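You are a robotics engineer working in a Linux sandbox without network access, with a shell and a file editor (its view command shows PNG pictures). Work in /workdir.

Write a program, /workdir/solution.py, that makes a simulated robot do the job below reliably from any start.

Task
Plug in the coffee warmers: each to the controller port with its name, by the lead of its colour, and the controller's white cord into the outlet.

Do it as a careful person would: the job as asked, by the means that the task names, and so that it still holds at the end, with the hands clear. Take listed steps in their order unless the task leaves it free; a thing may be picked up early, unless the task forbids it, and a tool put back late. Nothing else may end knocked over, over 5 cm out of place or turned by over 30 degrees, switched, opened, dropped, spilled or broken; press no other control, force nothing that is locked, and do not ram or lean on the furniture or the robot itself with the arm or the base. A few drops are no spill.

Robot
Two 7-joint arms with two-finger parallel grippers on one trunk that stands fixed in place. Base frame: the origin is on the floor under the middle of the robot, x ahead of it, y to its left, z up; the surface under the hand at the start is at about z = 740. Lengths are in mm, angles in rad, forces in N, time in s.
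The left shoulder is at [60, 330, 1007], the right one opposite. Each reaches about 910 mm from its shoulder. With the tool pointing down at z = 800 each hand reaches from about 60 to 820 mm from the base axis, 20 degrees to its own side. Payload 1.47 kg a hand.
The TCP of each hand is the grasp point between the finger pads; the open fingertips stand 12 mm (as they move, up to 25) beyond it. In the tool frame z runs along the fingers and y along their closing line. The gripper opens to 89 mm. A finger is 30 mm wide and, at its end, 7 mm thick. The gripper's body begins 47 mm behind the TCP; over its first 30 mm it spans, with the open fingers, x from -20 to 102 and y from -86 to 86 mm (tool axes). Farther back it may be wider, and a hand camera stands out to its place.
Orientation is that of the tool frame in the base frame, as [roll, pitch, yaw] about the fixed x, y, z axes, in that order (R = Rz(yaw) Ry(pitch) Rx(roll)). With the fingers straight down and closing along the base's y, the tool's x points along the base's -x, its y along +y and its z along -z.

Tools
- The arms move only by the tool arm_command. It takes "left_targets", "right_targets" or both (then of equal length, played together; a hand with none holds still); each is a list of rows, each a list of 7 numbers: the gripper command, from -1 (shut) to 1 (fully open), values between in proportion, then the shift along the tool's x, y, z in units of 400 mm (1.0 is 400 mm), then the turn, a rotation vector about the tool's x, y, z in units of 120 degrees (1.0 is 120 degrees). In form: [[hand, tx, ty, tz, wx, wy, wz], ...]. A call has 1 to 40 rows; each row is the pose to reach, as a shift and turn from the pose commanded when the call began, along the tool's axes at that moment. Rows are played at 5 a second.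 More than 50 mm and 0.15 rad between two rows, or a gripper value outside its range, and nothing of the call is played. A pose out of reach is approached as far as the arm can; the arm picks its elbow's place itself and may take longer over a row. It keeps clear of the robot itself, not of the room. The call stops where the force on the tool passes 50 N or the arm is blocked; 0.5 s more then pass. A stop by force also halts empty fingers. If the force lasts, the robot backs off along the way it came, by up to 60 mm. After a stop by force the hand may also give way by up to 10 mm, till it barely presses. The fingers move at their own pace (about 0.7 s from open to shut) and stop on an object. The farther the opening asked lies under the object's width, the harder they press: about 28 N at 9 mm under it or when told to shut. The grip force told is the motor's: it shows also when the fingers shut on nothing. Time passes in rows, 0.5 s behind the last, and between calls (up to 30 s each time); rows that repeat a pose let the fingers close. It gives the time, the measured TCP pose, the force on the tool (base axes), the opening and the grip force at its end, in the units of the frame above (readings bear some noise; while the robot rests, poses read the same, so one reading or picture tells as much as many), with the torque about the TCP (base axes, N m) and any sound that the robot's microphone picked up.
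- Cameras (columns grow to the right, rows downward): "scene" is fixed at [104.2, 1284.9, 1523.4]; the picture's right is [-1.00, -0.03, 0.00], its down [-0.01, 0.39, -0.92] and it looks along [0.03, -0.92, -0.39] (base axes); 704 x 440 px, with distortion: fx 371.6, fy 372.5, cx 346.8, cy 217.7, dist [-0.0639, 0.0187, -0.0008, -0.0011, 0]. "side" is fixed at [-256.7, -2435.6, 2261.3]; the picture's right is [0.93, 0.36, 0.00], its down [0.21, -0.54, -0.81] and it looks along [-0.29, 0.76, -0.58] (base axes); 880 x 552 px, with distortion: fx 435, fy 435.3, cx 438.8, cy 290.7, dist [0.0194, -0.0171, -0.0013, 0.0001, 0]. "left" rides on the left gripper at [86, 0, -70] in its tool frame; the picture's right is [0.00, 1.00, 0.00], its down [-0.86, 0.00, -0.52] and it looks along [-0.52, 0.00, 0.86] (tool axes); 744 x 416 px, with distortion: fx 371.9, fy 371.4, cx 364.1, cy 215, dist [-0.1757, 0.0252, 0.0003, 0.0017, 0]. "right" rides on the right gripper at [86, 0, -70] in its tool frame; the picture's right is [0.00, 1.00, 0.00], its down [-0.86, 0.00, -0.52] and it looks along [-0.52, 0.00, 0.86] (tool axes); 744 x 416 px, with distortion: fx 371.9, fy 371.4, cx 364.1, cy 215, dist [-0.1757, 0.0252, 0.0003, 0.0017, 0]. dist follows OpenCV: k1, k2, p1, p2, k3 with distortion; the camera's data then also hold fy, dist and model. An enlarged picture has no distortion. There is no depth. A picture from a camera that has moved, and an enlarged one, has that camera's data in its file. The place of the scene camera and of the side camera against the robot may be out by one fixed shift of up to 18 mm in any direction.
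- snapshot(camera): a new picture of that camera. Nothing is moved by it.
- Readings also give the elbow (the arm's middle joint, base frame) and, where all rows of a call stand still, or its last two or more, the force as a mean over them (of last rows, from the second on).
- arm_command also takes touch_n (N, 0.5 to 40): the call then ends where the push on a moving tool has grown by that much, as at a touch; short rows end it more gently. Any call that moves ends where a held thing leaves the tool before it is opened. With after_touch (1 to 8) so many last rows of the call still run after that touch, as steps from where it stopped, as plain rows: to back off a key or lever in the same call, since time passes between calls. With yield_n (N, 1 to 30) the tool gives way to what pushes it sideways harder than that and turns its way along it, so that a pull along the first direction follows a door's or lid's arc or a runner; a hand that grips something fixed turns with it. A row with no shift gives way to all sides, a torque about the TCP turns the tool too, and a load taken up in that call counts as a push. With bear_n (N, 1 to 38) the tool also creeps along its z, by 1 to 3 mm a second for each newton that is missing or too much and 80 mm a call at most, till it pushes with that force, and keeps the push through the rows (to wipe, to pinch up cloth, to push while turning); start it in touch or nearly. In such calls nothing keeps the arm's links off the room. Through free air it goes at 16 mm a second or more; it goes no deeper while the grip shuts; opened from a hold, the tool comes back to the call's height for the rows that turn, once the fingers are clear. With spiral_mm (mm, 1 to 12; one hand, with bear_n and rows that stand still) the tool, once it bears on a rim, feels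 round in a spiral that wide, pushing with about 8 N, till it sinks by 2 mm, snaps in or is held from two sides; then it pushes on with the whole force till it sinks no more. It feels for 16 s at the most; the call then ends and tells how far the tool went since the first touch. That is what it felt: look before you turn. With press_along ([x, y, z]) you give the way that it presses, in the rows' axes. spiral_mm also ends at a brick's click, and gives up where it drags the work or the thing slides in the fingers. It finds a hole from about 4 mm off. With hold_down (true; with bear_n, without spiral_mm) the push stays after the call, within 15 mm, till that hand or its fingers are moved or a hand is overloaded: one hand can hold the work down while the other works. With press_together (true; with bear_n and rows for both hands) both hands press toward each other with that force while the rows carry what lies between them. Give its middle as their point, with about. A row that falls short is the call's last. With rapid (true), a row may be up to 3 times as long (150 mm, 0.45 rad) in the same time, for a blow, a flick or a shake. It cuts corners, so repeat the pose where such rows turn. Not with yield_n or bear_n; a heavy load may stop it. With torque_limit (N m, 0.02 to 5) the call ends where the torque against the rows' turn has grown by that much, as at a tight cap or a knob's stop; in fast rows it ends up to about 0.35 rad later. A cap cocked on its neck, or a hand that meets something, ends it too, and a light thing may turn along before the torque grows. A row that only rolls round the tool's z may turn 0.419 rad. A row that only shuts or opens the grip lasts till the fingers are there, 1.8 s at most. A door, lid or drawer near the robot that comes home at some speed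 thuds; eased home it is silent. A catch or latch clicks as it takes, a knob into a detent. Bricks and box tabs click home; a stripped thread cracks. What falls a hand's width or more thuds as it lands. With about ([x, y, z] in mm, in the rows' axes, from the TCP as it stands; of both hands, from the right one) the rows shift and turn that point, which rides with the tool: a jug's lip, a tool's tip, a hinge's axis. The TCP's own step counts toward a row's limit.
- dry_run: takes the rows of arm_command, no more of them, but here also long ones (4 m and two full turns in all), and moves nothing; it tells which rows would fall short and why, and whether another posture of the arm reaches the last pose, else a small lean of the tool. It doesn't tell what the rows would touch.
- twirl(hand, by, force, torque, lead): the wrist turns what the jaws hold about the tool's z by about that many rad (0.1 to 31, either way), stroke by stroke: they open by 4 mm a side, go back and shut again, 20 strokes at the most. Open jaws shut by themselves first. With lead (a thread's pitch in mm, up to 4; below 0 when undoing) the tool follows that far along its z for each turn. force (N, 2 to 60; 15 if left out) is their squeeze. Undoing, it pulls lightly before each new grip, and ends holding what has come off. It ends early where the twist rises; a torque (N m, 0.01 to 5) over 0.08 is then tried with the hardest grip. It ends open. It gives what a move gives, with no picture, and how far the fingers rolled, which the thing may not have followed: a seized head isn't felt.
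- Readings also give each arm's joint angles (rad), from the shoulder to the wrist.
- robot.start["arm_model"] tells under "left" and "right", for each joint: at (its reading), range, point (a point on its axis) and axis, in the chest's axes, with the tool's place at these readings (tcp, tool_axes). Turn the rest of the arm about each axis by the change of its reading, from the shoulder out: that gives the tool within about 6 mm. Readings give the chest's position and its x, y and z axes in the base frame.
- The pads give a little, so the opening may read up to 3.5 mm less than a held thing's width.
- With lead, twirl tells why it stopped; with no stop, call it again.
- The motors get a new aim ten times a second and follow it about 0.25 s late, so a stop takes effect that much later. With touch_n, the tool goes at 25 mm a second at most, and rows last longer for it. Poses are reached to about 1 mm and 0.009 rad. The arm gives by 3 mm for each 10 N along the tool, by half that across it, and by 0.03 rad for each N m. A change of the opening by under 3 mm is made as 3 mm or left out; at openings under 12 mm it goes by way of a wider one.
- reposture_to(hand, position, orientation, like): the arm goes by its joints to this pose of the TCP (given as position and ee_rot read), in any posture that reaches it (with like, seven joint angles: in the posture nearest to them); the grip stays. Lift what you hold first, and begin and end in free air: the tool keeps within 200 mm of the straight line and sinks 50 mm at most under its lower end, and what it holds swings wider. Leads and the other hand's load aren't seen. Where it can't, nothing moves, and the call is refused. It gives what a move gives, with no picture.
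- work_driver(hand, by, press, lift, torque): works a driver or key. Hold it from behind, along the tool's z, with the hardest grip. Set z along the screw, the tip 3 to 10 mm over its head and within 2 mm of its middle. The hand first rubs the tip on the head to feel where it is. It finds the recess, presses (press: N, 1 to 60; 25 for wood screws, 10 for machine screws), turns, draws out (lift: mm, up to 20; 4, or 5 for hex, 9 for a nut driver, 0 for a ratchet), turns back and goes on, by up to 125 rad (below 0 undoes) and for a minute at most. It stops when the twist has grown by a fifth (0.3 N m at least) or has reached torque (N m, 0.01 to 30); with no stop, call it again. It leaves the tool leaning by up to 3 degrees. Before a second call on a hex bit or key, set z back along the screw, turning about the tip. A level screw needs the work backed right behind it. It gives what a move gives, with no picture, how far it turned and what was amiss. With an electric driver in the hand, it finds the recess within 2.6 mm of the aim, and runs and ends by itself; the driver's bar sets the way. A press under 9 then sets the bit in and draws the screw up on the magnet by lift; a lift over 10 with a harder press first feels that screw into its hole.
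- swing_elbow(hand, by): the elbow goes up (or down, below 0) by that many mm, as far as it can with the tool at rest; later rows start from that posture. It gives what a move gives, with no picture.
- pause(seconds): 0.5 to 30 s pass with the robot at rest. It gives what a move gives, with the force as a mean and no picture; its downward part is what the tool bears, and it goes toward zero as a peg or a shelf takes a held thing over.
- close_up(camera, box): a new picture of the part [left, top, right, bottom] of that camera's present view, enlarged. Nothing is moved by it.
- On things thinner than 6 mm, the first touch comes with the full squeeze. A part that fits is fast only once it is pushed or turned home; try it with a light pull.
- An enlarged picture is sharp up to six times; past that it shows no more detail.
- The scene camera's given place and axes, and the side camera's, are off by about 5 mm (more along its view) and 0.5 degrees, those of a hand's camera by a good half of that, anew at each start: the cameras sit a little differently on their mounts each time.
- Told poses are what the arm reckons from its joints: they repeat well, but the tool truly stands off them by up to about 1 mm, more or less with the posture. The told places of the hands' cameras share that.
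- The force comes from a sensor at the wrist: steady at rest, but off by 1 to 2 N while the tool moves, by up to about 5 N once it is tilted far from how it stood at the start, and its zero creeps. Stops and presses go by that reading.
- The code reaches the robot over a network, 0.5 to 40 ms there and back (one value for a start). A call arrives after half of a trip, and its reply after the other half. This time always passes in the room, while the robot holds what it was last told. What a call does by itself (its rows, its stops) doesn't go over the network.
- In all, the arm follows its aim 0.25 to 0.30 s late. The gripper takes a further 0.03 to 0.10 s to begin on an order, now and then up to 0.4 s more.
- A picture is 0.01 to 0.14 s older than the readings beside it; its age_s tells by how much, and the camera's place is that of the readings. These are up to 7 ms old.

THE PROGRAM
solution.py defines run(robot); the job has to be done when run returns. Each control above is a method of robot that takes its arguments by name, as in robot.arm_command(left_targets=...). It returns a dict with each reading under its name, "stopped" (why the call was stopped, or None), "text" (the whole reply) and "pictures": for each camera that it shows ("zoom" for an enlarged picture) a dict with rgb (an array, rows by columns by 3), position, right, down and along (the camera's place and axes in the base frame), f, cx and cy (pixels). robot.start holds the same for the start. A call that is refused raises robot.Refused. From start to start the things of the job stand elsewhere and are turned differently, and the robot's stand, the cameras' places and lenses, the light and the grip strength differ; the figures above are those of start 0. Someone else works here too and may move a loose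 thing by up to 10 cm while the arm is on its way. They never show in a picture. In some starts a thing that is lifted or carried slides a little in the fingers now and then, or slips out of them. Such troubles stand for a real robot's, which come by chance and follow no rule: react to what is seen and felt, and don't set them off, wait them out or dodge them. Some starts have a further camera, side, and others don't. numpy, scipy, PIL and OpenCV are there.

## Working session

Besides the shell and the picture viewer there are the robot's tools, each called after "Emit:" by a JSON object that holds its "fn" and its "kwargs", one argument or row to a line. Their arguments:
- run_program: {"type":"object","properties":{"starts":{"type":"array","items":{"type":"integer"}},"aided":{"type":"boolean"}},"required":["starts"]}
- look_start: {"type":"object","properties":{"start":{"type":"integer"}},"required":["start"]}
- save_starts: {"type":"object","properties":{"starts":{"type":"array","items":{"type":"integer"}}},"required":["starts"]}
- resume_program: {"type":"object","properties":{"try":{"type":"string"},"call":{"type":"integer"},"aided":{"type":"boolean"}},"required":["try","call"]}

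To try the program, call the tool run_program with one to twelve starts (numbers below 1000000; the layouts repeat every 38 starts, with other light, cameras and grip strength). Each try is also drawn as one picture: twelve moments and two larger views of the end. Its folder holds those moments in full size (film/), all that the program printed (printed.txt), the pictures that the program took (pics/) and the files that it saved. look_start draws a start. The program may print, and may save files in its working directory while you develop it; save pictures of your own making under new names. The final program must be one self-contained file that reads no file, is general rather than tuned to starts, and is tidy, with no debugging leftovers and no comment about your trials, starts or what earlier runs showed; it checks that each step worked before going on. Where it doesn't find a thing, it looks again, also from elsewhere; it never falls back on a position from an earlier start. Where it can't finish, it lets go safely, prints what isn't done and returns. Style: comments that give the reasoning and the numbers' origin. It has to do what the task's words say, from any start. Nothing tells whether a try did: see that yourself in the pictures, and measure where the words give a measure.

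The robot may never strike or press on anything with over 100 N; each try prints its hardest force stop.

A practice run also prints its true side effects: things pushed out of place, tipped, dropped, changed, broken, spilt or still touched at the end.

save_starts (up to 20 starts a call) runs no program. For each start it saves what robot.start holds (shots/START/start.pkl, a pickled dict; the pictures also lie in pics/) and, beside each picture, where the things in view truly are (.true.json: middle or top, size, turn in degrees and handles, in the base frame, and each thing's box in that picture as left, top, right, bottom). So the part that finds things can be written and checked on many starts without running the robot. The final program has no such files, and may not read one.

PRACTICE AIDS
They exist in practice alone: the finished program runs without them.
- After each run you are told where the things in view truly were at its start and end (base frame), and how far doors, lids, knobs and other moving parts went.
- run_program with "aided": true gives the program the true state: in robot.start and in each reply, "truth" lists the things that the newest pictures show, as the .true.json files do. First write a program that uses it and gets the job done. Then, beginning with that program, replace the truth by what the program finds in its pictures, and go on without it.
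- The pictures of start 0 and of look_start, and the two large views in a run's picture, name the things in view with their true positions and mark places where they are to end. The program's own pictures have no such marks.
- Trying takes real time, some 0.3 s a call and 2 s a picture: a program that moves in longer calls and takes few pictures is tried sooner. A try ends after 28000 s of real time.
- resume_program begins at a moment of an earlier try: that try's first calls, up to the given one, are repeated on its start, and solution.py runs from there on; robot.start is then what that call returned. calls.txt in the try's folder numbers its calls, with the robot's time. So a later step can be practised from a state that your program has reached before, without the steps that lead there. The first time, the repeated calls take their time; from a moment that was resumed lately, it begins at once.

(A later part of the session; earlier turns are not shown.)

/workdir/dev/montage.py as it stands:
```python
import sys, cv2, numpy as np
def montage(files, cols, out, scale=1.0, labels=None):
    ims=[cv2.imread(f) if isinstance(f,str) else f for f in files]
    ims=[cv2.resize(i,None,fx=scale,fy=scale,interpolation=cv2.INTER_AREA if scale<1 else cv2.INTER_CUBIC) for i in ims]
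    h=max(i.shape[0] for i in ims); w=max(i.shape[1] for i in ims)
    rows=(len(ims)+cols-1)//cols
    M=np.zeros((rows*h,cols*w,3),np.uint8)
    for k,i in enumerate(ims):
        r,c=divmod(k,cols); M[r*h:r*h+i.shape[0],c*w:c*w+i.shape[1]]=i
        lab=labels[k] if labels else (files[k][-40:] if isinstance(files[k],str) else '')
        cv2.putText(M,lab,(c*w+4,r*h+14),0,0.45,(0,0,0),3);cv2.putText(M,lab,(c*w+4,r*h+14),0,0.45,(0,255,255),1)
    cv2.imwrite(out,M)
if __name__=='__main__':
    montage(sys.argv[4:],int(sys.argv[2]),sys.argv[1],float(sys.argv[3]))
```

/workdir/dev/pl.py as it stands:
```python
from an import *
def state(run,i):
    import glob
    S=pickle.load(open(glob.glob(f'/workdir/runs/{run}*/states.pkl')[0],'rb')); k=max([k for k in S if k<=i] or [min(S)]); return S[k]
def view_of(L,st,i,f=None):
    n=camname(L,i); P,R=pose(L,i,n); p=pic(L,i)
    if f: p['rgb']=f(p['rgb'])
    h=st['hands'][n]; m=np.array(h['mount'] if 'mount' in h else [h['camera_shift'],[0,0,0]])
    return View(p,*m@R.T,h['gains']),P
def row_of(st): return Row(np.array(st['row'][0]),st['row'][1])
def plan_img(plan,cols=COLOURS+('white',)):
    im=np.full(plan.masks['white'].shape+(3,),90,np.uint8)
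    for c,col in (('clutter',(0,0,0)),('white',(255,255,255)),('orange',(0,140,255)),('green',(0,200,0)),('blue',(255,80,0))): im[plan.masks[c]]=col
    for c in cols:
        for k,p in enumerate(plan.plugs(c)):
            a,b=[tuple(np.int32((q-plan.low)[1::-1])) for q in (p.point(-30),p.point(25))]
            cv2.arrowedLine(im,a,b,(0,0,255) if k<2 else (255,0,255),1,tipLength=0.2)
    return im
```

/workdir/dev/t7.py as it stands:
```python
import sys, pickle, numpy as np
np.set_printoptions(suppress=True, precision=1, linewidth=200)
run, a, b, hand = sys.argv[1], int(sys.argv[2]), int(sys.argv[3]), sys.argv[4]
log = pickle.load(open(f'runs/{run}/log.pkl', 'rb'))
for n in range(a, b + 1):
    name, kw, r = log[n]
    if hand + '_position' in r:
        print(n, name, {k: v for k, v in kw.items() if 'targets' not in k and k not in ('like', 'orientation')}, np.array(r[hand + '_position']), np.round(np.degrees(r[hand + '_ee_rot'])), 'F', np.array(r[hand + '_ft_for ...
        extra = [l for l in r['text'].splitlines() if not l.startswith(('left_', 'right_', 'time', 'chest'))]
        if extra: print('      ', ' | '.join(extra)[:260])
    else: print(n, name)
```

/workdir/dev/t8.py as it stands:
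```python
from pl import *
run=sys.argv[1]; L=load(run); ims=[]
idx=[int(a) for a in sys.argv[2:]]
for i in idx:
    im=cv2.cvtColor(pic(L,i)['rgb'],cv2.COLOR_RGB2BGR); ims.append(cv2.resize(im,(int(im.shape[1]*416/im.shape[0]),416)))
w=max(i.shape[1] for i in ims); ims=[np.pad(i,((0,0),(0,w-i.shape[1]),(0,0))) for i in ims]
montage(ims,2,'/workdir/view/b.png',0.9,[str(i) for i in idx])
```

Emit:
{"fn": "run_program", "kwargs": {
  "starts": [28,24]
}}

```text
start 28: the program ran to its end; ended at 500 s after 371 calls; force stops 0; side effects: none; picture: runs/042_start28/film.png
truly, at the start (base frame, mm): green lead middle [651.0, 28.0, 743.0]; green plug middle [653.0, 341.0, 746.0], turned -3.0 degrees; green plug middle [651.0, -286.0, 746.0], turned -176.0 degrees; orange lead middle [488.0, -29.0, 743.0]; orange plug middle [502.0, 286.0, 746.0], turned -18.0 degrees; orange plug middle [475.0, -345.0, 746.0], turned 180.0 degrees; blue lead middle [606.0, 21.0, 743.0]; blue plug middle [606.0, 333.0, 746.0], turned -8.0 degrees; blue plug middle [607.0, -291.0, 746.0], turned -177.0 degrees; white mains cord middle [630.0, -342.0, 746.0]; white mains plug middle [620.0, -397.0, 754.0], turned -93.0 degrees; red knob middle [535.0, -635.0, 754.0], turned -90.0 degrees; catch pan middle [648.0, -575.0, 751.0], turned -90.0 degrees
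truly, at the end (base frame, mm): green lead middle [572.0, 90.0, 755.0]; green plug middle [685.0, 325.0, 780.0], turned -69.0 degrees; green plug middle [685.0, -142.0, 779.0], turned 95.0 degrees; orange lead middle [557.0, -57.0, 756.0]; orange plug middle [685.0, 165.0, 780.0], turned -125.0 degrees; orange plug middle [685.0, -278.0, 780.0], turned 141.0 degrees; blue lead middle [561.0, -51.0, 754.0]; blue plug middle [685.0, 5.0, 780.0], turned -61.0 degrees; blue plug middle [685.0, -210.0, 780.0], turned -141.0 degrees; white mains cord middle [649.0, -367.0, 770.0]; white mains plug middle [688.0, -425.0, 809.0], turned -90.0 degrees
    [hook 241] green 
all seven plugs are in
[cpu] 19 pics 68

start 24: the program ran to its end; ended at 626 s after 454 calls; force stops 0; side effects: none; picture: runs/042_start24/film.png
truly, at the start (base frame, mm): green lead middle [411.0, 137.0, 743.0]; green plug middle [398.0, 450.0, 746.0], turned 0.0 degrees; green plug middle [425.0, -177.0, 746.0], turned -173.0 degrees; orange lead middle [479.0, 290.0, 743.0]; orange plug middle [457.0, 605.0, 746.0], turned -11.0 degrees; orange plug middle [502.0, -25.0, 746.0], turned -174.0 degrees; blue lead middle [605.0, 210.0, 743.0]; blue plug middle [587.0, 521.0, 746.0], turned -5.0 degrees; blue plug middle [624.0, -101.0, 746.0], turned -173.0 degrees; white mains cord middle [573.0, -141.0, 746.0]; white mains plug middle [542.0, -190.0, 754.0], turned -90.0 degrees
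truly, at the end (base frame, mm): green lead middle [517.0, 284.0, 757.0]; green plug middle [634.0, 525.0, 780.0], turned -15.0 degrees; green plug middle [635.0, 59.0, 780.0], turned -179.0 degrees; orange lead middle [512.0, 151.0, 753.0]; orange plug middle [634.0, 365.0, 780.0], turned 155.0 degrees; orange plug middle [635.0, -77.0, 780.0], turned 154.0 degrees; blue lead middle [520.0, 166.0, 764.0]; blue plug middle [635.0, 205.0, 780.0], turned -90.0 degrees; blue plug middle [635.0, -10.0, 780.0], turned -89.0 degrees; white mains cord middle [600.0, -163.0, 771.0]; white mains plug middle [638.0, -225.0, 809.0], turned -90.0 degrees; red knob middle [485.0, -435.0, 754.0], turned -90.0 degrees; black chute middle [505.0, -515.0, 759.0], turned -90.0 degrees; catch pan middle [598.0, -375.0, 751.0], turned -90.0 degrees; wheel housing middle [605.0, -515.0, 760.0], turned -90.0 degrees; clear hopper middle [746.0, -375.0, 793.0], turned -90.0 degrees
    [hook 48] blue 
    [hook 151] blue 
setback: the fingers came down on something
setback: the fingers came down on something
    [draw_out 196] blue 
all seven plugs are in
[cpu] 23 pics 84
```

```bash
cd /workdir; cp dev/core.py solution.py; cut -c1-150 runs/042_start24/trace.txt | sed -n 1,95p; grep -h "push\|standoff\|cal\]" runs/042_start28/trace.txt | cut -c1-170
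```

```text
[cal] [ 0.2  0.9  2.9  0.1  0.  -0.2] [-3.5  4.9  3.3  0.1  0.  -0.2] 1.0 1.0 row [649.  177.1 739.4] 0.09 call 43
[sockets] oc[649.4 -77.7 779.5] ow[648.4 363.5 779.7] gc[649.9  58.7 779. ] gw[649.1 523.5 779.6] bc[649.4  -9.3 779. ] bw[647.9 203.8 779.7]
[call 43]
      rank orange gap 149 y -19 yaw -84 [0, 1, 0, 1, 1, 0]
      rank green gap 226 y -173 yaw -86 [0, 1, 0, 1, 0, 0]
      rank blue gap 27 y -95 yaw -84 [0, 0, 1, 1, 2, 0]
    [lying 48] [ 624.7 -117.4  745.1] yaw -86.7 pitch 0.4 met 0.93 [0.93, 0.93, 0.67, 0.25] 
    [touch 55] -0.4 angles [-89.9   0.   40. ]
    [hook 48] blue 
[call 58]
      rank orange gap 149 y -19 yaw -84 [0, 1, 0, 1, 1, 0]
      rank green gap 226 y -172 yaw -86 [0, 1, 0, 1, 0, 0]
      rank blue gap 75 y -96 yaw -84 [0, 1, 0, 1, 2, 0]
    [lying 63] [ 425.2 -193.3  744.5] yaw -87.4 pitch -0.5 met 0.93 [0.93, 0.92, 0.53, 0.41] 
    [lying 67] [ 425.7 -192.5  745.1] yaw -87.5 pitch -1.6 met 0.97 [0.97, 0.96, 0.5, 0.44, 0.97, 0.96, 0.57, 0.38] 
    [touch 75] 0.7 angles [-87.5   0.    0. ]
    [behind 81] [ 1.2 -0.2  0.6  1.8] strength 0.43 
    held at [-22.8  -0.2  19.6] pitch 1.8
    push 2.0/-0 2.6/2 3.6/4 4.8/8 5.6/10 6.1/12 6.5/13 7.3/18 7.6/20 11.1/15*(-0.3,-0.1) 11.1/19 11.2/24 11.0/7 11.1/3 11.1/1
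    [behind 102] [ 2.3  0.7  0.9 -1.7] strength 0.51 
    standoff the controller's REGULAR port -0.1
[call 102]
      rank orange gap 149 y -18 yaw -84 [0, 1, 0, 1, 1, 0]
      rank blue gap 75 y -96 yaw -83 [0, 1, 0, 1, 2, 0]
    [lying 107] [503.  -40.7 744.9] yaw -85.6 pitch -0.6 met 0.98 [0.98, 0.97, 0.68, 0.25] 
    [lying 111] [503.1 -40.3 745.6] yaw -85.8 pitch -1.5 met 0.97 [0.97, 0.96, 0.55, 0.5, 0.97, 0.96, 0.75, 0.41] 
    [touch 115] 0.5 angles [-85.8   0.    0. ]
    [behind 121] [ 0.2 -0.1  1.1  5.4] strength 0.50 
    held at [-21.3  -0.1  18.5] pitch 5.4
    push 3.9/-0 4.3/4 5.2/7 5.7/9 6.3/10 8.5/10 10.3/10*(0.3,0.3) 10.8/12 10.9/16 11.0/20 11.0/23 10.4/10 10.4/3 10.5/2
    [behind 142] [1.5 0.7 0.8 0.6] strength 0.61 
    standoff the controller's DECAF port 0.9
[call 142]
      rank blue gap 75 y -98 yaw -83 [0, 1, 0, 1, 0, 0]
    [lying 147] [ 576.6 -117.6  745.3] yaw -85.9 pitch 1.3 met 0.93 [0.93, 0.93, 0.48, 0.41] 
    [lying 151] [ 576.2 -117.2  745.7] yaw -86.4 pitch -1.0 met 0.91 [0.9, 0.91, 0.51, 0.56, 0.9, 0.79, 0.7, 0.24] 
    [touch 160] 0.2 angles [-89.9   0.   40. ]
    [hook 151] blue 
[call 163]
      rank blue gap 85 y -94 yaw -78 [0, 1, 0, 1, 0, 0]
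    [lying 168] [ 569.2 -115.   745.1] yaw -78.9 pitch 0.2 met 0.94 [0.94, 0.94, 0.57, 0.36] 
    [lying 172] [ 569.  -114.9  745.2] yaw -79.0 pitch -1.5 met 0.98 [0.98, 0.97, 0.46, 0.55, 0.98, 0.97, 0.77, 0.24] 
    [touch 176] 5.4 angles [-79.   0.   0.]
setback: the fingers came down on something
[call 176]
      rank blue gap 85 y -94 yaw -78 [0, 1, 0, 1, 0, 0]
    [lying 181] [ 569.  -114.8  745.3] yaw -78.9 pitch 0.1 met 0.94 [0.94, 0.93, 0.55, 0.38] 
    [lying 185] [ 569.  -115.   745.4] yaw -79.0 pitch -1.4 met 0.98 [0.98, 0.96, 0.46, 0.54, 0.97, 0.96, 0.81, 0.4] 
    [touch 191] 5.3 angles [-79.   0.   0.]
setback: the fingers came down on something
[call 191]
      rank blue gap 86 y -95 yaw -79 [0, 1, 0, 1, 0, 0]
    [lying 196] [ 569.  -115.1  745. ] yaw -78.9 pitch 0.2 met 0.92 [0.92, 0.92, 0.49, 0.37] 
    [touch 205] 0.4 angles [-94.9   0.    0. ]
    [lay_down 209] 
    [draw_out 196] blue 
[call 213]
      rank blue gap 203 y -16 yaw -57 [1, 1, 0, 1, 0, 0]
    [lying 218] [458.7 -34.6 744.9] yaw -57.8 pitch 1.5 met 0.94 [0.94, 0.94, 0.64, 0.25] 
    [lying 222] [459.1 -34.3 745.5] yaw -57.7 pitch -1.8 met 0.99 [0.98, 0.97, 0.57, 0.48, 0.99, 0.97, 0.76, 0.41] 
    [touch 230] 0.5 angles [-57.7   0.    0. ]
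    [behind 236] [0.4 0.  0.6 1. ] strength 0.45 
    held at [-22.2   0.   19.2] pitch 1.0
    push 1.1/-1 2.4/2 3.7/4 4.2/5 5.2/8 5.7/9 6.5/12 8.5/10 10.3/12*(0.3,0.7) 10.4/16 10.5/21 10.3/5 10.2/3 10.3/-1
    [behind 255] [ 3.3  0.2  0.7 -1.2] strength 0.53 
    standoff the controller's HOT WATER port -0.9
[call 255]
      rank orange gap 181 y 463 yaw 91 [0, 1, 0, 1, 0, 0]
      rank green gap 257 y 447 yaw 53 [0, 1, 0, 1, 6, 0]
      rank blue gap 65 y 500 yaw 92 [0, 1, 0, 1, 0, 0]
    [lying 262] [583.  522.2 745. ] yaw 94.4 pitch 0.3 met 0.93 [0.93, 0.93, 0.71, 0.26] 
    [lying 266] [582.2 522.7 744.5] yaw 94.1 pitch -1.6 met 0.95 [0.94, 0.94, 0.63, 0.4, 0.95, 0.93, 0.74, 0.24] 
    [touch 271] -1.0 angles [94.1  0.  -2.5]
    [behind 277] [ 0.9 -0.2 -0.3 -0.6] strength 0.44 
    held at [-22.7  -0.2  20.3] pitch -0.6
    push 4.0/-0 3.9/3 4.7/7 5.5/10 6.0/12 7.1/16 9.6/13 11.3/14*(0.1,-1.5) 11.3/18 11.3/24 11.2/5 11.1/4 11.2/-0
    [behind 295] [ 2.9 -0.2 -0.3 -1.7] strength 0.42 
    standoff the warmer's HOT WATER port 0.5
[call 295]
      rank orange gap 182 y 453 yaw 82 [0, 1, 0, 1, 0, 0]
      rank green gap 256 y 447 yaw 53 [0, 1, 0, 1, 6, 0]
    [lying 300] [468.7 476.6 745.6] yaw 85.1 pitch 0.3 met 0.97 [0.93, 0.93, 0.97, 0.28] 
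    [lying 304] [468.8 475.9 745.8] yaw 85.0 pitch -2.1 met 0.96 [0.96, 0.96, 0.5, 0.45, 0.96, 0.96, 0.65, 0.41] 
    [touch 310] 0.4 angles [85.  0. -0.]
    [behind 316] [ 0.9  0.1 -0.4  0.2] strength 0.47 
    held at [-23.1   0.1  19.7] pitch 0.2
    push 2.0/0 3.2/3 4.4/4 5.0/6 6.4/9 6.9/13 9.6/12 10.6/12*(0.5,-0.9) 11.2/18 11.3/24 11.1/4 11.0/-0
    [behind 334] [ 3.5 -0.7 -0.1 -2.7] strength 0.44 
    standoff the warmer's DECAF port -0.2
[call 334]
      rank green gap 256 y 447 yaw 53 [0, 1, 0, 1, 0, 0]
    [lying 339] [405.4 465.1 745. ] yaw 55.1 pitch 1.2 met 0.93 [0.93, 0.92, 0.68, 0.25] 
    [lying 343] [406.5 465.1 746.3] yaw 55.2 pitch -1.9 met 0.99 [0.99, 0.99, 0.49, 0.48, 0.99, 0.73, 0.99, 0.25] 
    [touch 350] 1.2 angles [55.2  0.  -0. ]
    [behind 356] [-0.1 -0.4  0.5  0.1] strength 0.40 
[cal] [-0.   3.1 -0.5 -0.1  0.   0.1] [ 3.3  0.5  0.3 -0.3  0.   0.3] 1.0 1.0 row [699.6 -22.2 740.1] -0.13 call 39
    push 3.2/-0 4.0/4 4.9/6 5.7/9 6.8/9 8.8/9*(-0.1,0.1) 9.9/12 10.0/14 10.0/20 10.0/23 9.3/6 9.3/1
    standoff the controller's REGULAR port 0.3
    push 1.3/0 2.2/3 2.8/5 3.8/8 4.3/8 5.3/12 6.3/16 8.9/12*(0.1,0.3) 10.2/15 10.2/20 10.0/1
    standoff the controller's HOT WATER port -0.0
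    push 1.9/-0 2.4/2 3.7/5 4.6/9 5.2/11 5.7/14 6.2/16 7.2/22 10.5/16*(0.4,0.6) 11.1/19 11.1/27 10.8/4 10.8/-0
    standoff the controller's DECAF port -0.3
    push 2.7/-0 2.9/5 3.7/7 5.0/10 5.5/12 5.9/15 6.3/17 9.4/15*(-0.4,-0.1) 10.5/18 10.5/22 10.2/3 10.4/2
    standoff the warmer's HOT WATER port 0.6
    push 4.8/-2 4.9/2 5.5/7 6.7/10 7.7/11 9.4/11*(-0.2,0.1) 11.0/12 10.9/18 11.0/23 10.8/4 10.9/-1
    standoff the warmer's DECAF port 0.3
    push 3.2/-2 3.3/3 3.7/6 4.8/10 5.5/13 6.3/16 9.1/13*(-0.6,0.5) 10.2/16 10.2/21 10.0/2 9.9/2 10.0/2 10.0/-0
    standoff the warmer's REGULAR port 0.2
    push 3.2/1 4.6/2 6.5/2 8.7/3 10.1/6 11.1/7 13.0/7 14.0/10 15.1/11 16.2/15 17.1/19 17.5/22 21.6/17*(0.5,-0.9) 22.0/22 22.1/28 21.8/1
    standoff the outlet -0.7
    standoff the warmer's REGULAR port 0.3
    standoff the warmer's DECAF port -0.2
    standoff the warmer's HOT WATER port -0.3
    standoff the controller's REGULAR port 0.2
    standoff the controller's HOT WATER port 0.5
    standoff the controller's DECAF port -0.2
    standoff the outlet -0.9
```

```bash
cd /workdir; dev/py dev/t8.py 042_start24 150 167 171 172; python dev/t7.py 042_start24 173 177 right | cut -c1-120 | grep -v allow
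```

```text
173 arm_command {} [ 566.6 -103.   814.6] [-180.    0.  101.] F [-0.1 -0.3 -0.1] w 18.4 J [-0.42, 0.76, 1.0, 1.82, -0.77
174 arm_command {'touch_n': 6} [ 566.8 -103.1  782.5] [-180.    0.  101.] F [ 0.3 -0.1 -0.2] w 18.4 J [-0.38, 0.81, 0.95
175 arm_command {} [ 566.9 -103.2  782.8] [-180.    0.  101.] F [ 0.2 -0.4 -0.3] w 18.4 J [-0.38, 0.81, 0.95, 1.83, -0.8
176 arm_command {'touch_n': 3} [ 567.6 -103.4  770.1] [-180.    0.  101.] F [ 0.4 -0.2  1. ] w 18.4 J [-0.37, 0.83, 0.92
177 arm_command {} [ 566.5 -103.5  940.3] [-180.    0.  101.] F [ 0.1 -0.2  0. ] w 18.4 J [-0.5, 0.59, 1.16, 1.7, -0.57,
```

View /workdir/view/b.png

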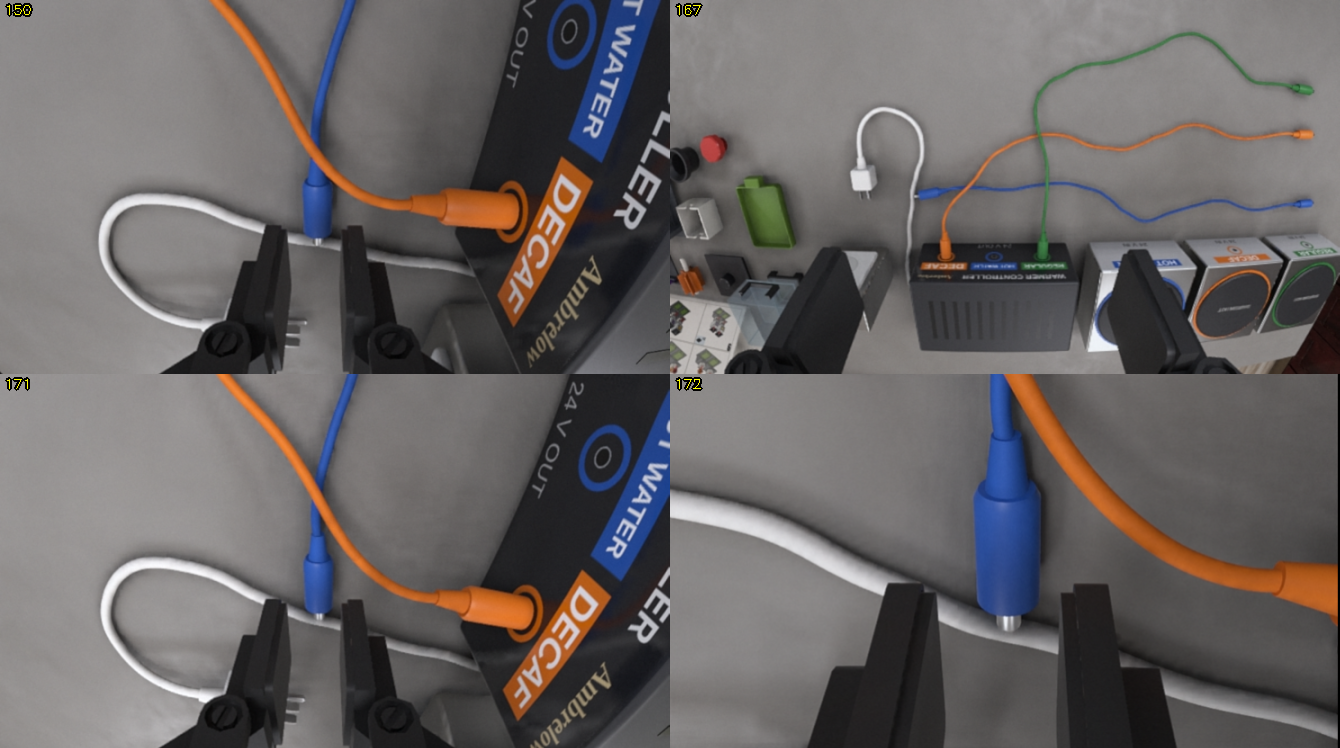

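```bash
cd /workdir; cmp solution.py runs/041_start20/solution.py && echo "identical to the file run on starts 20-31"
```

```text
identical to the file run on starts 20-31
```

Emit:
{"fn": "run_program", "kwargs": {
  "starts": [32,33,34,35,36,37,58,60,62,63,66,68]
}}

```text
start 32: the program ran to its end; ended at 542 s after 391 calls; force stops 0; side effects: none; picture: runs/043_start32/film.png
truly, at the start (base frame, mm): green lead middle [578.0, 137.0, 744.0]; green plug middle [537.0, 443.0, 746.0], turned 0.0 degrees; green plug middle [618.0, -171.0, 746.0], turned -174.0 degrees; orange lead middle [369.0, 33.0, 743.0]; orange plug middle [359.0, 348.0, 746.0], turned -14.0 degrees; orange plug middle [380.0, -283.0, 746.0], turned -176.0 degrees; blue lead middle [589.0, -21.0, 743.0]; blue plug middle [618.0, 286.0, 746.0], turned -14.0 degrees; blue plug middle [552.0, -328.0, 747.0], turned -68.0 degrees; white mains cord middle [574.0, -314.0, 746.0]; white mains plug middle [551.0, -387.0, 754.0], turned -92.0 degrees
truly, at the end (base frame, mm): green lead middle [522.0, 130.0, 756.0]; green plug middle [635.0, 375.0, 780.0], turned 77.0 degrees; green plug middle [635.0, -92.0, 780.0], turned 95.0 degrees; orange lead middle [509.0, 1.0, 756.0]; orange plug middle [635.0, 215.0, 780.0], turned -59.0 degrees; orange plug middle [635.0, -227.0, 780.0], turned 124.0 degrees; blue lead middle [502.0, -36.0, 752.0]; blue plug middle [635.0, 55.0, 780.0], turned 84.0 degrees; blue plug middle [635.0, -160.0, 780.0], turned 180.0 degrees; white mains cord middle [600.0, -312.0, 769.0]; white mains plug middle [637.0, -375.0, 809.0], turned -90.0 degrees; red knob middle [485.0, -585.0, 754.0], turned -90.0 degrees; catch pan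 middle [598.0, -525.0, 751.0], turned -90.0 degrees
all seven plugs are in

start 33: the program ran to its end; ended at 614 s after 455 calls; force stops 0; side effects: none; picture: runs/043_start33/film.png
truly, at the start (base frame, mm): green lead middle [530.0, 92.0, 743.0]; green plug middle [537.0, 405.0, 746.0], turned -3.0 degrees; green plug middle [524.0, -222.0, 746.0], turned -177.0 degrees; orange lead middle [604.0, 193.0, 743.0]; orange plug middle [585.0, 505.0, 746.0], turned -14.0 degrees; orange plug middle [619.0, -120.0, 746.0], turned -174.0 degrees; blue lead middle [583.0, 69.0, 744.0]; blue plug middle [584.0, 374.0, 747.0], turned 0.0 degrees; blue plug middle [556.0, -234.0, 746.0], turned 180.0 degrees; white mains cord middle [571.0, -287.0, 746.0]; white mains plug middle [532.0, -336.0, 754.0], turned -91.0 degrees
truly, at the end (base frame, mm): green lead middle [523.0, 128.0, 755.0]; green plug middle [635.0, 375.0, 780.0], turned 69.0 degrees; green plug middle [635.0, -92.0, 780.0], turned -134.0 degrees; orange lead middle [518.0, 10.0, 758.0]; orange plug middle [635.0, 215.0, 780.0], turned 87.0 degrees; orange plug middle [635.0, -228.0, 780.0], turned -90.0 degrees; blue lead middle [515.0, 19.0, 755.0]; blue plug middle [635.0, 55.0, 780.0], turned 69.0 degrees; blue plug middle [635.0, -160.0, 780.0], turned -167.0 degrees; white mains cord middle [600.0, -311.0, 771.0]; white mains plug middle [638.0, -375.0, 809.0], turned -90.0 degrees; red knob middle [485.0, -585.0, 754.0], turned -90.0 degrees; catch pan middle [598.0, -525.0, 751.0], turned -90.0 degrees
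all seven plugs are in

start 34: the program ran to its end; ended at 478 s after 360 calls; force stops 0; side effects: none; picture: runs/043_start34/film.png
truly, at the start (base frame, mm): green lead middle [473.0, 18.0, 743.0]; green plug middle [437.0, 329.0, 746.0], turned 10.0 degrees; green plug middle [520.0, -292.0, 746.0], turned -167.0 degrees; orange lead middle [490.0, 123.0, 743.0]; orange plug middle [546.0, 433.0, 746.0], turned -8.0 degrees; orange plug middle [440.0, -188.0, 746.0], turned 176.0 degrees; blue lead middle [541.0, 64.0, 743.0]; blue plug middle [479.0, 368.0, 747.0], turned 9.0 degrees; blue plug middle [599.0, -240.0, 746.0], turned -166.0 degrees; white mains cord middle [579.0, -359.0, 746.0]; white mains plug middle [571.0, -426.0, 754.0], turned -95.0 degrees
truly, at the end (base frame, mm): green lead middle [517.0, 85.0, 757.0]; green plug middle [634.0, 325.0, 780.0], turned -1.0 degrees; green plug middle [635.0, -142.0, 780.0], turned 180.0 degrees; orange lead middle [508.0, -56.0, 755.0]; orange plug middle [635.0, 165.0, 780.0], turned -6.0 degrees; orange plug middle [635.0, -278.0, 780.0], turned 171.0 degrees; blue lead middle [511.0, -44.0, 753.0]; blue plug middle [635.0, 5.0, 780.0], turned 2.0 degrees; blue plug middle [635.0, -210.0, 780.0], turned 93.0 degrees; white mains cord middle [599.0, -368.0, 770.0]; white mains plug middle [638.0, -425.0, 809.0], turned -90.0 degrees
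all seven plugs are in

start 35: the program ran to its end; ended at 581 s after 418 calls; force stops 0; side effects: none; picture: runs/043_start35/film.png
truly, at the start (base frame, mm): green lead middle [618.0, 158.0, 743.0]; green plug middle [612.0, 470.0, 746.0], turned 178.0 degrees; green plug middle [617.0, -153.0, 746.0], turned 0.0 degrees; orange lead middle [464.0, 104.0, 743.0]; orange plug middle [445.0, 419.0, 746.0], turned -12.0 degrees; orange plug middle [484.0, -211.0, 746.0], turned -174.0 degrees; blue lead middle [589.0, 97.0, 743.0]; blue plug middle [572.0, 402.0, 746.0], turned 0.0 degrees; blue plug middle [612.0, -207.0, 746.0], turned -164.0 degrees; white mains cord middle [581.0, -336.0, 746.0]; white mains plug middle [576.0, -413.0, 754.0], turned -87.0 degrees
truly, at the end (base frame, mm): green lead middle [528.0, 145.0, 753.0]; green plug middle [635.0, 375.0, 780.0], turned 98.0 degrees; green plug middle [635.0, -92.0, 780.0], turned -122.0 degrees; orange lead middle [512.0, -7.0, 754.0]; orange plug middle [635.0, 215.0, 780.0], turned -34.0 degrees; orange plug middle [635.0, -228.0, 780.0], turned -154.0 degrees; blue lead middle [538.0, 36.0, 758.0]; blue plug middle [635.0, 55.0, 780.0], turned -71.0 degrees; blue plug middle [635.0, -160.0, 780.0], turned -113.0 degrees; white mains cord middle [599.0, -317.0, 770.0]; white mains plug middle [638.0, -375.0, 809.0], turned -90.0 degrees; red knob middle [485.0, -585.0, 754.0], turned -90.0 degrees; catch pan middle [598.0, -525.0, 751.0], turned -90.0 degrees
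all seven plugs are in

start 36: the program ran to its end; ended at 500 s after 377 calls; force stops 0; side effects: none; picture: runs/043_start36/film.png
truly, at the start (base frame, mm): green lead middle [585.0, 124.0, 743.0]; green plug middle [584.0, 437.0, 746.0], turned -2.0 degrees; green plug middle [587.0, -190.0, 746.0], turned -175.0 degrees; orange lead middle [531.0, 110.0, 743.0]; orange plug middle [525.0, 425.0, 746.0], turned -14.0 degrees; orange plug middle [537.0, -206.0, 746.0], turned -177.0 degrees; blue lead middle [656.0, 80.0, 743.0]; blue plug middle [672.0, 391.0, 746.0], turned -11.0 degrees; blue plug middle [641.0, -232.0, 746.0], turned -180.0 degrees; white mains cord middle [620.0, -311.0, 746.0]; white mains plug middle [586.0, -375.0, 754.0], turned -89.0 degrees; red knob middle [535.0, -585.0, 754.0], turned -90.0 degrees; black chute middle [555.0, -665.0, 759.0], turned -90.0 degrees; wheel housing middle [655.0, -665.0, 760.0], turned -90.0 degrees; catch pan middle [648.0, -525.0, 751.0], turned -90.0 degrees
truly, at the end (base frame, mm): green lead middle [574.0, 133.0, 755.0]; green plug middle [685.0, 375.0, 780.0], turned 33.0 degrees; green plug middle [685.0, -92.0, 780.0], turned -173.0 degrees; orange lead middle [560.0, -2.0, 756.0]; orange plug middle [685.0, 215.0, 780.0], turned -116.0 degrees; orange plug middle [685.0, -228.0, 780.0], turned -132.0 degrees; blue lead middle [555.0, -19.0, 753.0]; blue plug middle [685.0, 55.0, 780.0], turned -51.0 degrees; blue plug middle [685.0, -160.0, 780.0], turned 102.0 degrees; white mains cord middle [650.0, -311.0, 770.0]; white mains plug middle [687.0, -375.0, 809.0], turned -90.0 degrees; red knob middle [535.0, -585.0, 754.0], turned -90.0 degrees
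all seven plugs are in

start 37: the program ran to its end; ended at 541 s after 390 calls; force stops 0; side effects: none; picture: runs/043_start37/film.png
truly, at the start (base frame, mm): green lead middle [636.0, 156.0, 743.0]; green plug middle [670.0, 467.0, 746.0], turned -7.0 degrees; green plug middle [604.0, -155.0, 746.0], turned -176.0 degrees; orange lead middle [484.0, 86.0, 743.0]; orange plug middle [546.0, 395.0, 746.0], turned -27.0 degrees; orange plug middle [422.0, -224.0, 746.0], turned 171.0 degrees; blue lead middle [601.0, 82.0, 743.0]; blue plug middle [625.0, 393.0, 746.0], turned -6.0 degrees; blue plug middle [586.0, -228.0, 746.0], turned 177.0 degrees; white mains cord middle [630.0, -304.0, 746.0]; white mains plug middle [624.0, -363.0, 754.0], turned -91.0 degrees
truly, at the end (base frame, mm): green lead middle [573.0, 144.0, 755.0]; green plug middle [685.0, 375.0, 780.0], turned 5.0 degrees; green plug middle [685.0, -92.0, 780.0], turned -143.0 degrees; orange lead middle [560.0, -11.0, 755.0]; orange plug middle [685.0, 215.0, 780.0], turned 88.0 degrees; orange plug middle [685.0, -228.0, 780.0], turned -145.0 degrees; blue lead middle [565.0, -9.0, 755.0]; blue plug middle [685.0, 55.0, 780.0], turned -53.0 degrees; blue plug middle [685.0, -160.0, 780.0], turned 155.0 degrees; white mains cord middle [649.0, -318.0, 769.0]; white mains plug middle [687.0, -375.0, 809.0], turned -90.0 degrees; red knob middle [535.0, -585.0, 754.0], turned -90.0 degrees
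all seven plugs are in

start 58: the program ran to its end; ended at 674 s after 484 calls; force stops 0; side effects: none; picture: runs/043_start58/film.png
truly, at the start (base frame, mm): green lead middle [670.0, 358.0, 744.0]; green plug middle [735.0, 660.0, 747.0], turned -7.0 degrees; green plug middle [663.0, 35.0, 746.0], turned 152.0 degrees; orange lead middle [492.0, 175.0, 743.0]; orange plug middle [545.0, 486.0, 746.0], turned -25.0 degrees; orange plug middle [440.0, -137.0, 746.0], turned 172.0 degrees; blue lead middle [666.0, 112.0, 743.0]; blue plug middle [679.0, 423.0, 746.0], turned -7.0 degrees; blue plug middle [666.0, -199.0, 747.0], turned -90.0 degrees; white mains cord middle [625.0, -164.0, 746.0]; white mains plug middle [605.0, -229.0, 754.0], turned -87.0 degrees; red knob middle [535.0, -435.0, 754.0], turned -90.0 degrees; catch pan middle [648.0, -375.0, 751.0], turned -90.0 degrees
truly, at the end (base frame, mm): green lead middle [579.0, 295.0, 756.0]; green plug middle [684.0, 525.0, 780.0], turned -69.0 degrees; green plug middle [685.0, 58.0, 780.0], turned -93.0 degrees; orange lead middle [567.0, 141.0, 756.0]; orange plug middle [685.0, 365.0, 780.0], turned -11.0 degrees; orange plug middle [685.0, -78.0, 780.0], turned 140.0 degrees; blue lead middle [533.0, 91.0, 752.0]; blue plug middle [685.0, 205.0, 780.0], turned -52.0 degrees; blue plug middle [685.0, -10.0, 779.0], turned -170.0 degrees; white mains cord middle [650.0, -163.0, 769.0]; white mains plug middle [687.0, -225.0, 809.0], turned -90.0 degrees; red knob middle [535.0, -435.0, 754.0], turned -90.0 degrees; black chute middle [555.0, -515.0, 759.0], turned -90.0 degrees; catch pan middle [648.0, -375.0, 751.0], turned -90.0 degrees; wheel housing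 middle [655.0, -515.0, 760.0], turned -90.0 degrees
all seven plugs are in

start 60: the program ran to its end; ended at 542 s after 403 calls; force stops 0; side effects: none; picture: runs/043_start60/film.png
truly, at the start (base frame, mm): green lead middle [524.0, 196.0, 743.0]; green plug middle [538.0, 508.0, 746.0], turned -4.0 degrees; green plug middle [535.0, -114.0, 746.0], turned -174.0 degrees; orange lead middle [556.0, 235.0, 743.0]; orange plug middle [620.0, 545.0, 746.0], turned 1.0 degrees; orange plug middle [490.0, -73.0, 746.0], turned 178.0 degrees; blue lead middle [606.0, 155.0, 743.0]; blue plug middle [584.0, 466.0, 747.0], turned -83.0 degrees; blue plug middle [628.0, -156.0, 746.0], turned -172.0 degrees; white mains cord middle [570.0, -221.0, 746.0]; white mains plug middle [534.0, -283.0, 754.0], turned -83.0 degrees
truly, at the end (base frame, mm): green lead middle [526.0, 223.0, 755.0]; green plug middle [635.0, 475.0, 780.0], turned 93.0 degrees; green plug middle [635.0, 8.0, 780.0], turned -143.0 degrees; orange lead middle [520.0, 115.0, 758.0]; orange plug middle [635.0, 315.0, 780.0], turned 0.0 degrees; orange plug middle [635.0, -128.0, 780.0], turned -149.0 degrees; blue lead middle [507.0, 68.0, 755.0]; blue plug middle [635.0, 155.0, 780.0], turned 51.0 degrees; blue plug middle [635.0, -60.0, 780.0], turned -160.0 degrees; white mains cord middle [600.0, -211.0, 770.0]; white mains plug middle [637.0, -275.0, 809.0], turned -90.0 degrees; red knob middle [485.0, -485.0, 754.0], turned -90.0 degrees; catch pan middle [597.0, -425.0, 751.0], turned -90.0 degrees; black chute middle [505.0, -565.0, 759.0], turned -90.0 degrees; wheel housing middle [605.0, -565.0, 760.0], turned -90.0 degrees
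all seven plugs are in

start 62: the program ran to its end; ended at 612 s after 456 calls; force stops 0; side effects: none; picture: runs/043_start62/film.png
truly, at the start (base frame, mm): green lead middle [411.0, 137.0, 743.0]; green plug middle [398.0, 450.0, 746.0], turned 0.0 degrees; green plug middle [425.0, -177.0, 746.0], turned -173.0 degrees; orange lead middle [479.0, 290.0, 743.0]; orange plug middle [457.0, 605.0, 746.0], turned -11.0 degrees; orange plug middle [502.0, -25.0, 746.0], turned -174.0 degrees; blue lead middle [605.0, 209.0, 743.0]; blue plug middle [587.0, 521.0, 746.0], turned -5.0 degrees; blue plug middle [624.0, -102.0, 746.0], turned -173.0 degrees; white mains cord middle [573.0, -141.0, 746.0]; white mains plug middle [542.0, -191.0, 754.0], turned -90.0 degrees; red knob middle [485.0, -435.0, 754.0], turned -90.0 degrees; catch pan middle [597.0, -375.0, 751.0], turned -90.0 degrees
truly, at the end (base frame, mm): green lead middle [524.0, 277.0, 757.0]; green plug middle [635.0, 525.0, 780.0], turned 40.0 degrees; green plug middle [635.0, 58.0, 780.0], turned -121.0 degrees; orange lead middle [516.0, 151.0, 753.0]; orange plug middle [635.0, 365.0, 780.0], turned -60.0 degrees; orange plug middle [635.0, -78.0, 780.0], turned -145.0 degrees; blue lead middle [498.0, 146.0, 758.0]; blue plug middle [635.0, 205.0, 780.0], turned -20.0 degrees; blue plug middle [635.0, -10.0, 780.0], turned -90.0 degrees; white mains cord middle [600.0, -163.0, 771.0]; white mains plug middle [637.0, -225.0, 809.0], turned -90.0 degrees; red knob middle [485.0, -435.0, 754.0], turned -90.0 degrees; black chute middle [505.0, -515.0, 759.0], turned -90.0 degrees; catch pan middle [597.0, -375.0, 751.0], turned -90.0 degrees; wheel housing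 middle [605.0, -515.0, 760.0], turned -90.0 degrees; clear hopper middle [746.0, -375.0, 793.0], turned -90.0 degrees
setback: the fingers came down on something
setback: the fingers came down on something
all seven plugs are in

start 63: the program ran to its end; ended at 488 s after 367 calls; force stops 0; side effects: none; picture: runs/043_start63/film.png
truly, at the start (base frame, mm): green lead middle [426.0, 113.0, 743.0]; green plug middle [454.0, 426.0, 746.0], turned -8.0 degrees; green plug middle [398.0, -199.0, 746.0], turned 179.0 degrees; orange lead middle [565.0, 288.0, 744.0]; orange plug middle [541.0, 587.0, 746.0], turned -52.0 degrees; orange plug middle [542.0, -12.0, 747.0], turned -83.0 degrees; blue lead middle [536.0, 206.0, 743.0]; blue plug middle [506.0, 506.0, 746.0], turned -12.0 degrees; blue plug middle [560.0, -94.0, 746.0], turned -163.0 degrees; white mains cord middle [575.0, -223.0, 746.0]; white mains plug middle [554.0, -299.0, 754.0], turned -91.0 degrees
truly, at the end (base frame, mm): green lead middle [520.0, 240.0, 757.0]; green plug middle [635.0, 475.0, 780.0], turned -69.0 degrees; green plug middle [635.0, 8.0, 780.0], turned -150.0 degrees; orange lead middle [517.0, 114.0, 753.0]; orange plug middle [635.0, 315.0, 780.0], turned -45.0 degrees; orange plug middle [634.0, -127.0, 780.0], turned 169.0 degrees; blue lead middle [493.0, 78.0, 754.0]; blue plug middle [635.0, 155.0, 780.0], turned 67.0 degrees; blue plug middle [635.0, -60.0, 780.0], turned -129.0 degrees; white mains cord middle [599.0, -213.0, 770.0]; white mains plug middle [638.0, -275.0, 809.0], turned -90.0 degrees; red knob middle [485.0, -485.0, 754.0], turned -90.0 degrees; catch pan middle [598.0, -425.0, 751.0], turned -90.0 degrees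; black chute middle [505.0, -565.0, 759.0], turned -90.0 degrees; wheel housing middle [605.0, -565.0, 760.0], turned -90.0 degrees
all seven plugs are in

start 66: the program ran to its end; ended at 496 s after 370 calls; force stops 0; side effects: none; picture: runs/043_start66/film.png
truly, at the start (base frame, mm): green lead middle [651.0, 28.0, 743.0]; green plug middle [653.0, 341.0, 746.0], turned -3.0 degrees; green plug middle [651.0, -286.0, 746.0], turned -176.0 degrees; orange lead middle [488.0, -30.0, 743.0]; orange plug middle [502.0, 286.0, 746.0], turned -18.0 degrees; orange plug middle [474.0, -345.0, 746.0], turned 180.0 degrees; blue lead middle [606.0, 21.0, 743.0]; blue plug middle [606.0, 332.0, 746.0], turned -8.0 degrees; blue plug middle [606.0, -291.0, 746.0], turned -177.0 degrees; white mains cord middle [630.0, -343.0, 746.0]; white mains plug middle [620.0, -397.0, 754.0], turned -94.0 degrees
truly, at the end (base frame, mm): green lead middle [572.0, 90.0, 754.0]; green plug middle [685.0, 325.0, 780.0], turned -3.0 degrees; green plug middle [685.0, -142.0, 779.0], turned 95.0 degrees; orange lead middle [557.0, -57.0, 756.0]; orange plug middle [685.0, 165.0, 780.0], turned -121.0 degrees; orange plug middle [685.0, -278.0, 780.0], turned 175.0 degrees; blue lead middle [561.0, -50.0, 753.0]; blue plug middle [685.0, 5.0, 780.0], turned -26.0 degrees; blue plug middle [685.0, -210.0, 780.0], turned 159.0 degrees; white mains cord middle [649.0, -368.0, 770.0]; white mains plug middle [687.0, -425.0, 809.0], turned -90.0 degrees
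all seven plugs are in

start 68: the program ran to its end; ended at 577 s after 408 calls; force stops 0; side effects: none; picture: runs/043_start68/film.png
truly, at the start (base frame, mm): green lead middle [617.0, 174.0, 743.0]; green plug middle [622.0, 487.0, 746.0], turned -2.0 degrees; green plug middle [608.0, -141.0, 746.0], turned -177.0 degrees; orange lead middle [509.0, 151.0, 743.0]; orange plug middle [549.0, 464.0, 746.0], turned -23.0 degrees; orange plug middle [469.0, -162.0, 746.0], turned 175.0 degrees; blue lead middle [566.0, 57.0, 743.0]; blue plug middle [589.0, 368.0, 746.0], turned -15.0 degrees; blue plug middle [550.0, -254.0, 746.0], turned 177.0 degrees; white mains cord middle [566.0, -306.0, 746.0]; white mains plug middle [517.0, -356.0, 754.0], turned -83.0 degrees
truly, at the end (base frame, mm): green lead middle [523.0, 145.0, 753.0]; green plug middle [634.0, 375.0, 780.0], turned 83.0 degrees; green plug middle [635.0, -91.0, 780.0], turned 98.0 degrees; orange lead middle [512.0, -4.0, 755.0]; orange plug middle [635.0, 215.0, 780.0], turned 28.0 degrees; orange plug middle [635.0, -228.0, 780.0], turned 123.0 degrees; blue lead middle [500.0, -15.0, 753.0]; blue plug middle [635.0, 55.0, 780.0], turned -81.0 degrees; blue plug middle [635.0, -160.0, 780.0], turned -148.0 degrees; white mains cord middle [601.0, -307.0, 770.0]; white mains plug middle [637.0, -375.0, 809.0], turned -90.0 degrees; red knob middle [485.0, -585.0, 754.0], turned -90.0 degrees; catch pan middle [598.0, -525.0, 751.0], turned -90.0 degrees
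all seven plugs are in
```

```bash
cd /workdir; cat > dev/t21.py <<'E'
import glob,cv2,os
from montage import montage
ims=[];lab=[]
for n in range(20,38):
    d=glob.glob(f'/workdir/runs/04[13]_start{n}')[0]
    for k,f in enumerate(sorted(glob.glob(d+'/pics/*_zoom.png'))[-7:]):
        im=cv2.imread(f); w=im.shape[1]; ims.append(im[100:,w//2-170:w//2+170]); lab.append(str(n) if k==0 else '')
montage(ims,14,'/workdir/view/b.png',0.38,lab)
E
dev/py dev/t21.py; cmp solution.py runs/043_start68/solution.py && cmp solution.py runs/041_start20/solution.py && echo "solution.py is the file of the last 24 tries"; grep -c "DEV HOOKS\|inject\|pickle" solution.py; grep -n "^import\|^from" solution.py
```

```text
solution.py is the file of the last 24 tries
0
12:from dataclasses import dataclass
13:from functools import partial
15:import cv2
16:import numpy as np
17:from scipy.optimize import least_squares
18:from scipy.spatial.transform import Rotation
```

View /workdir/view/b.png

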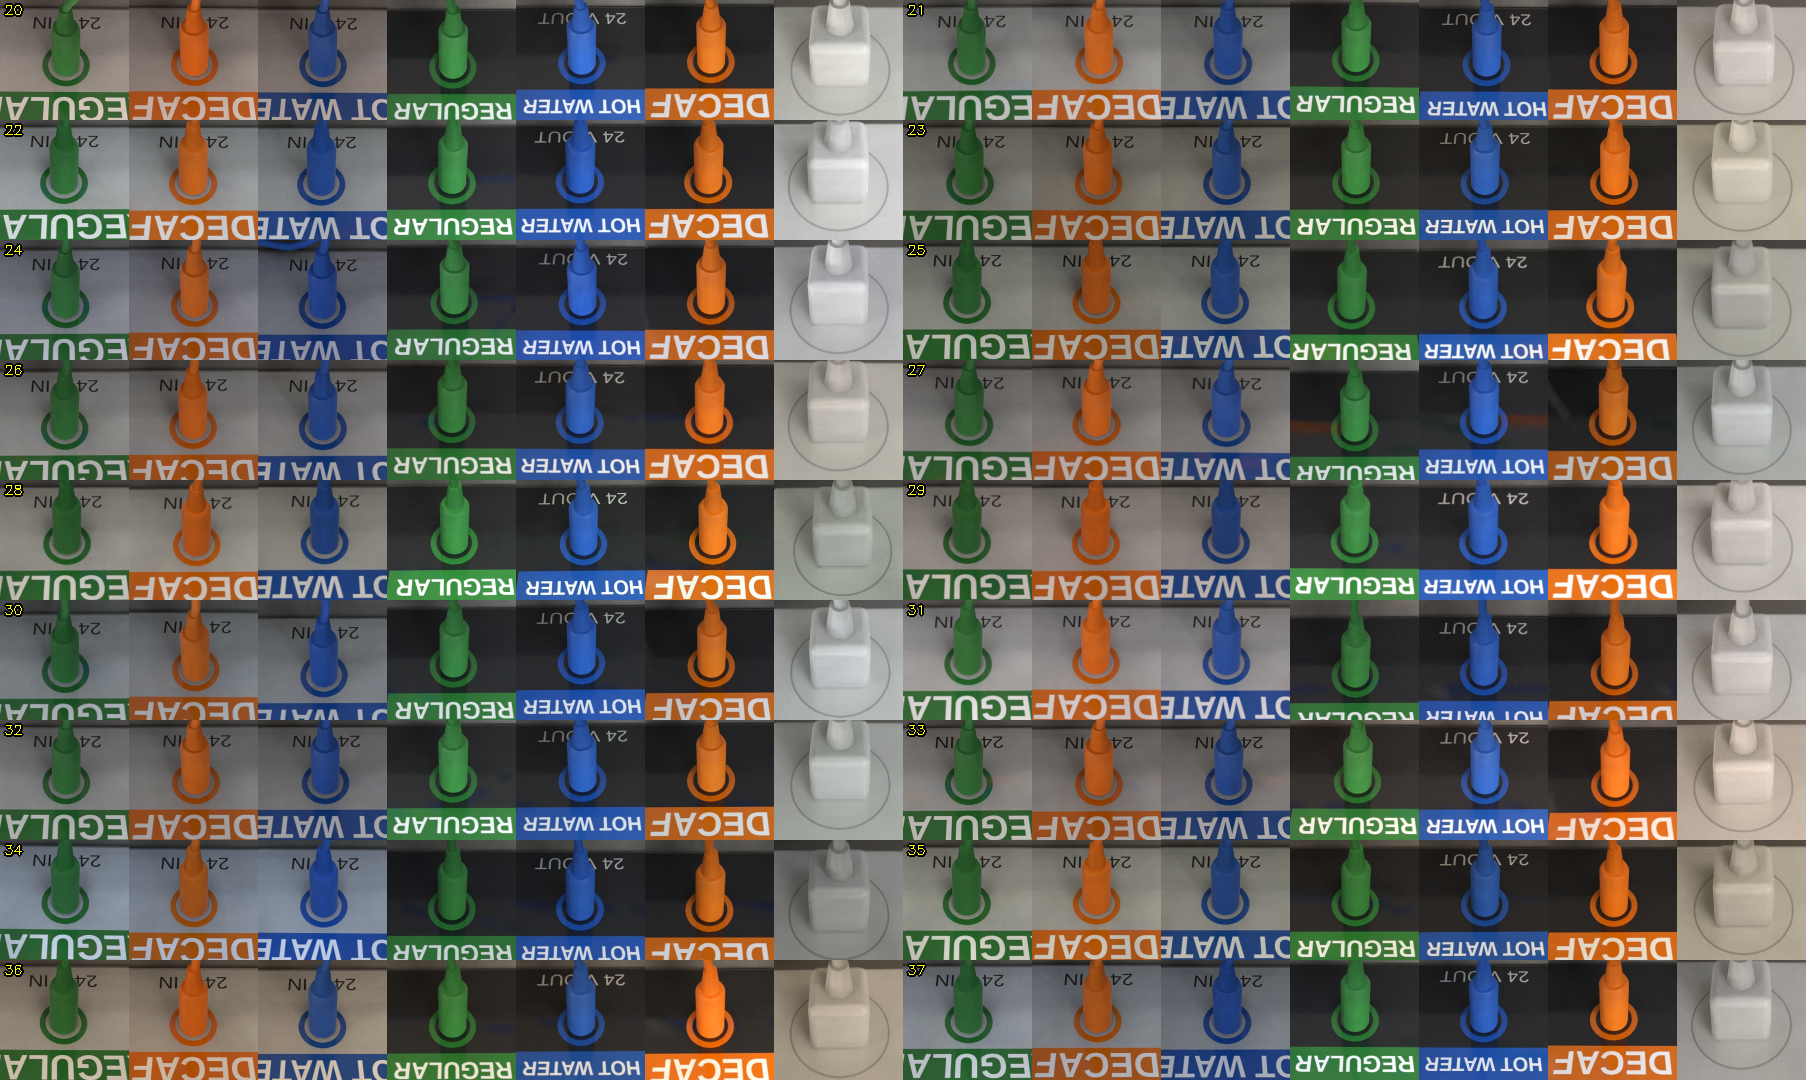

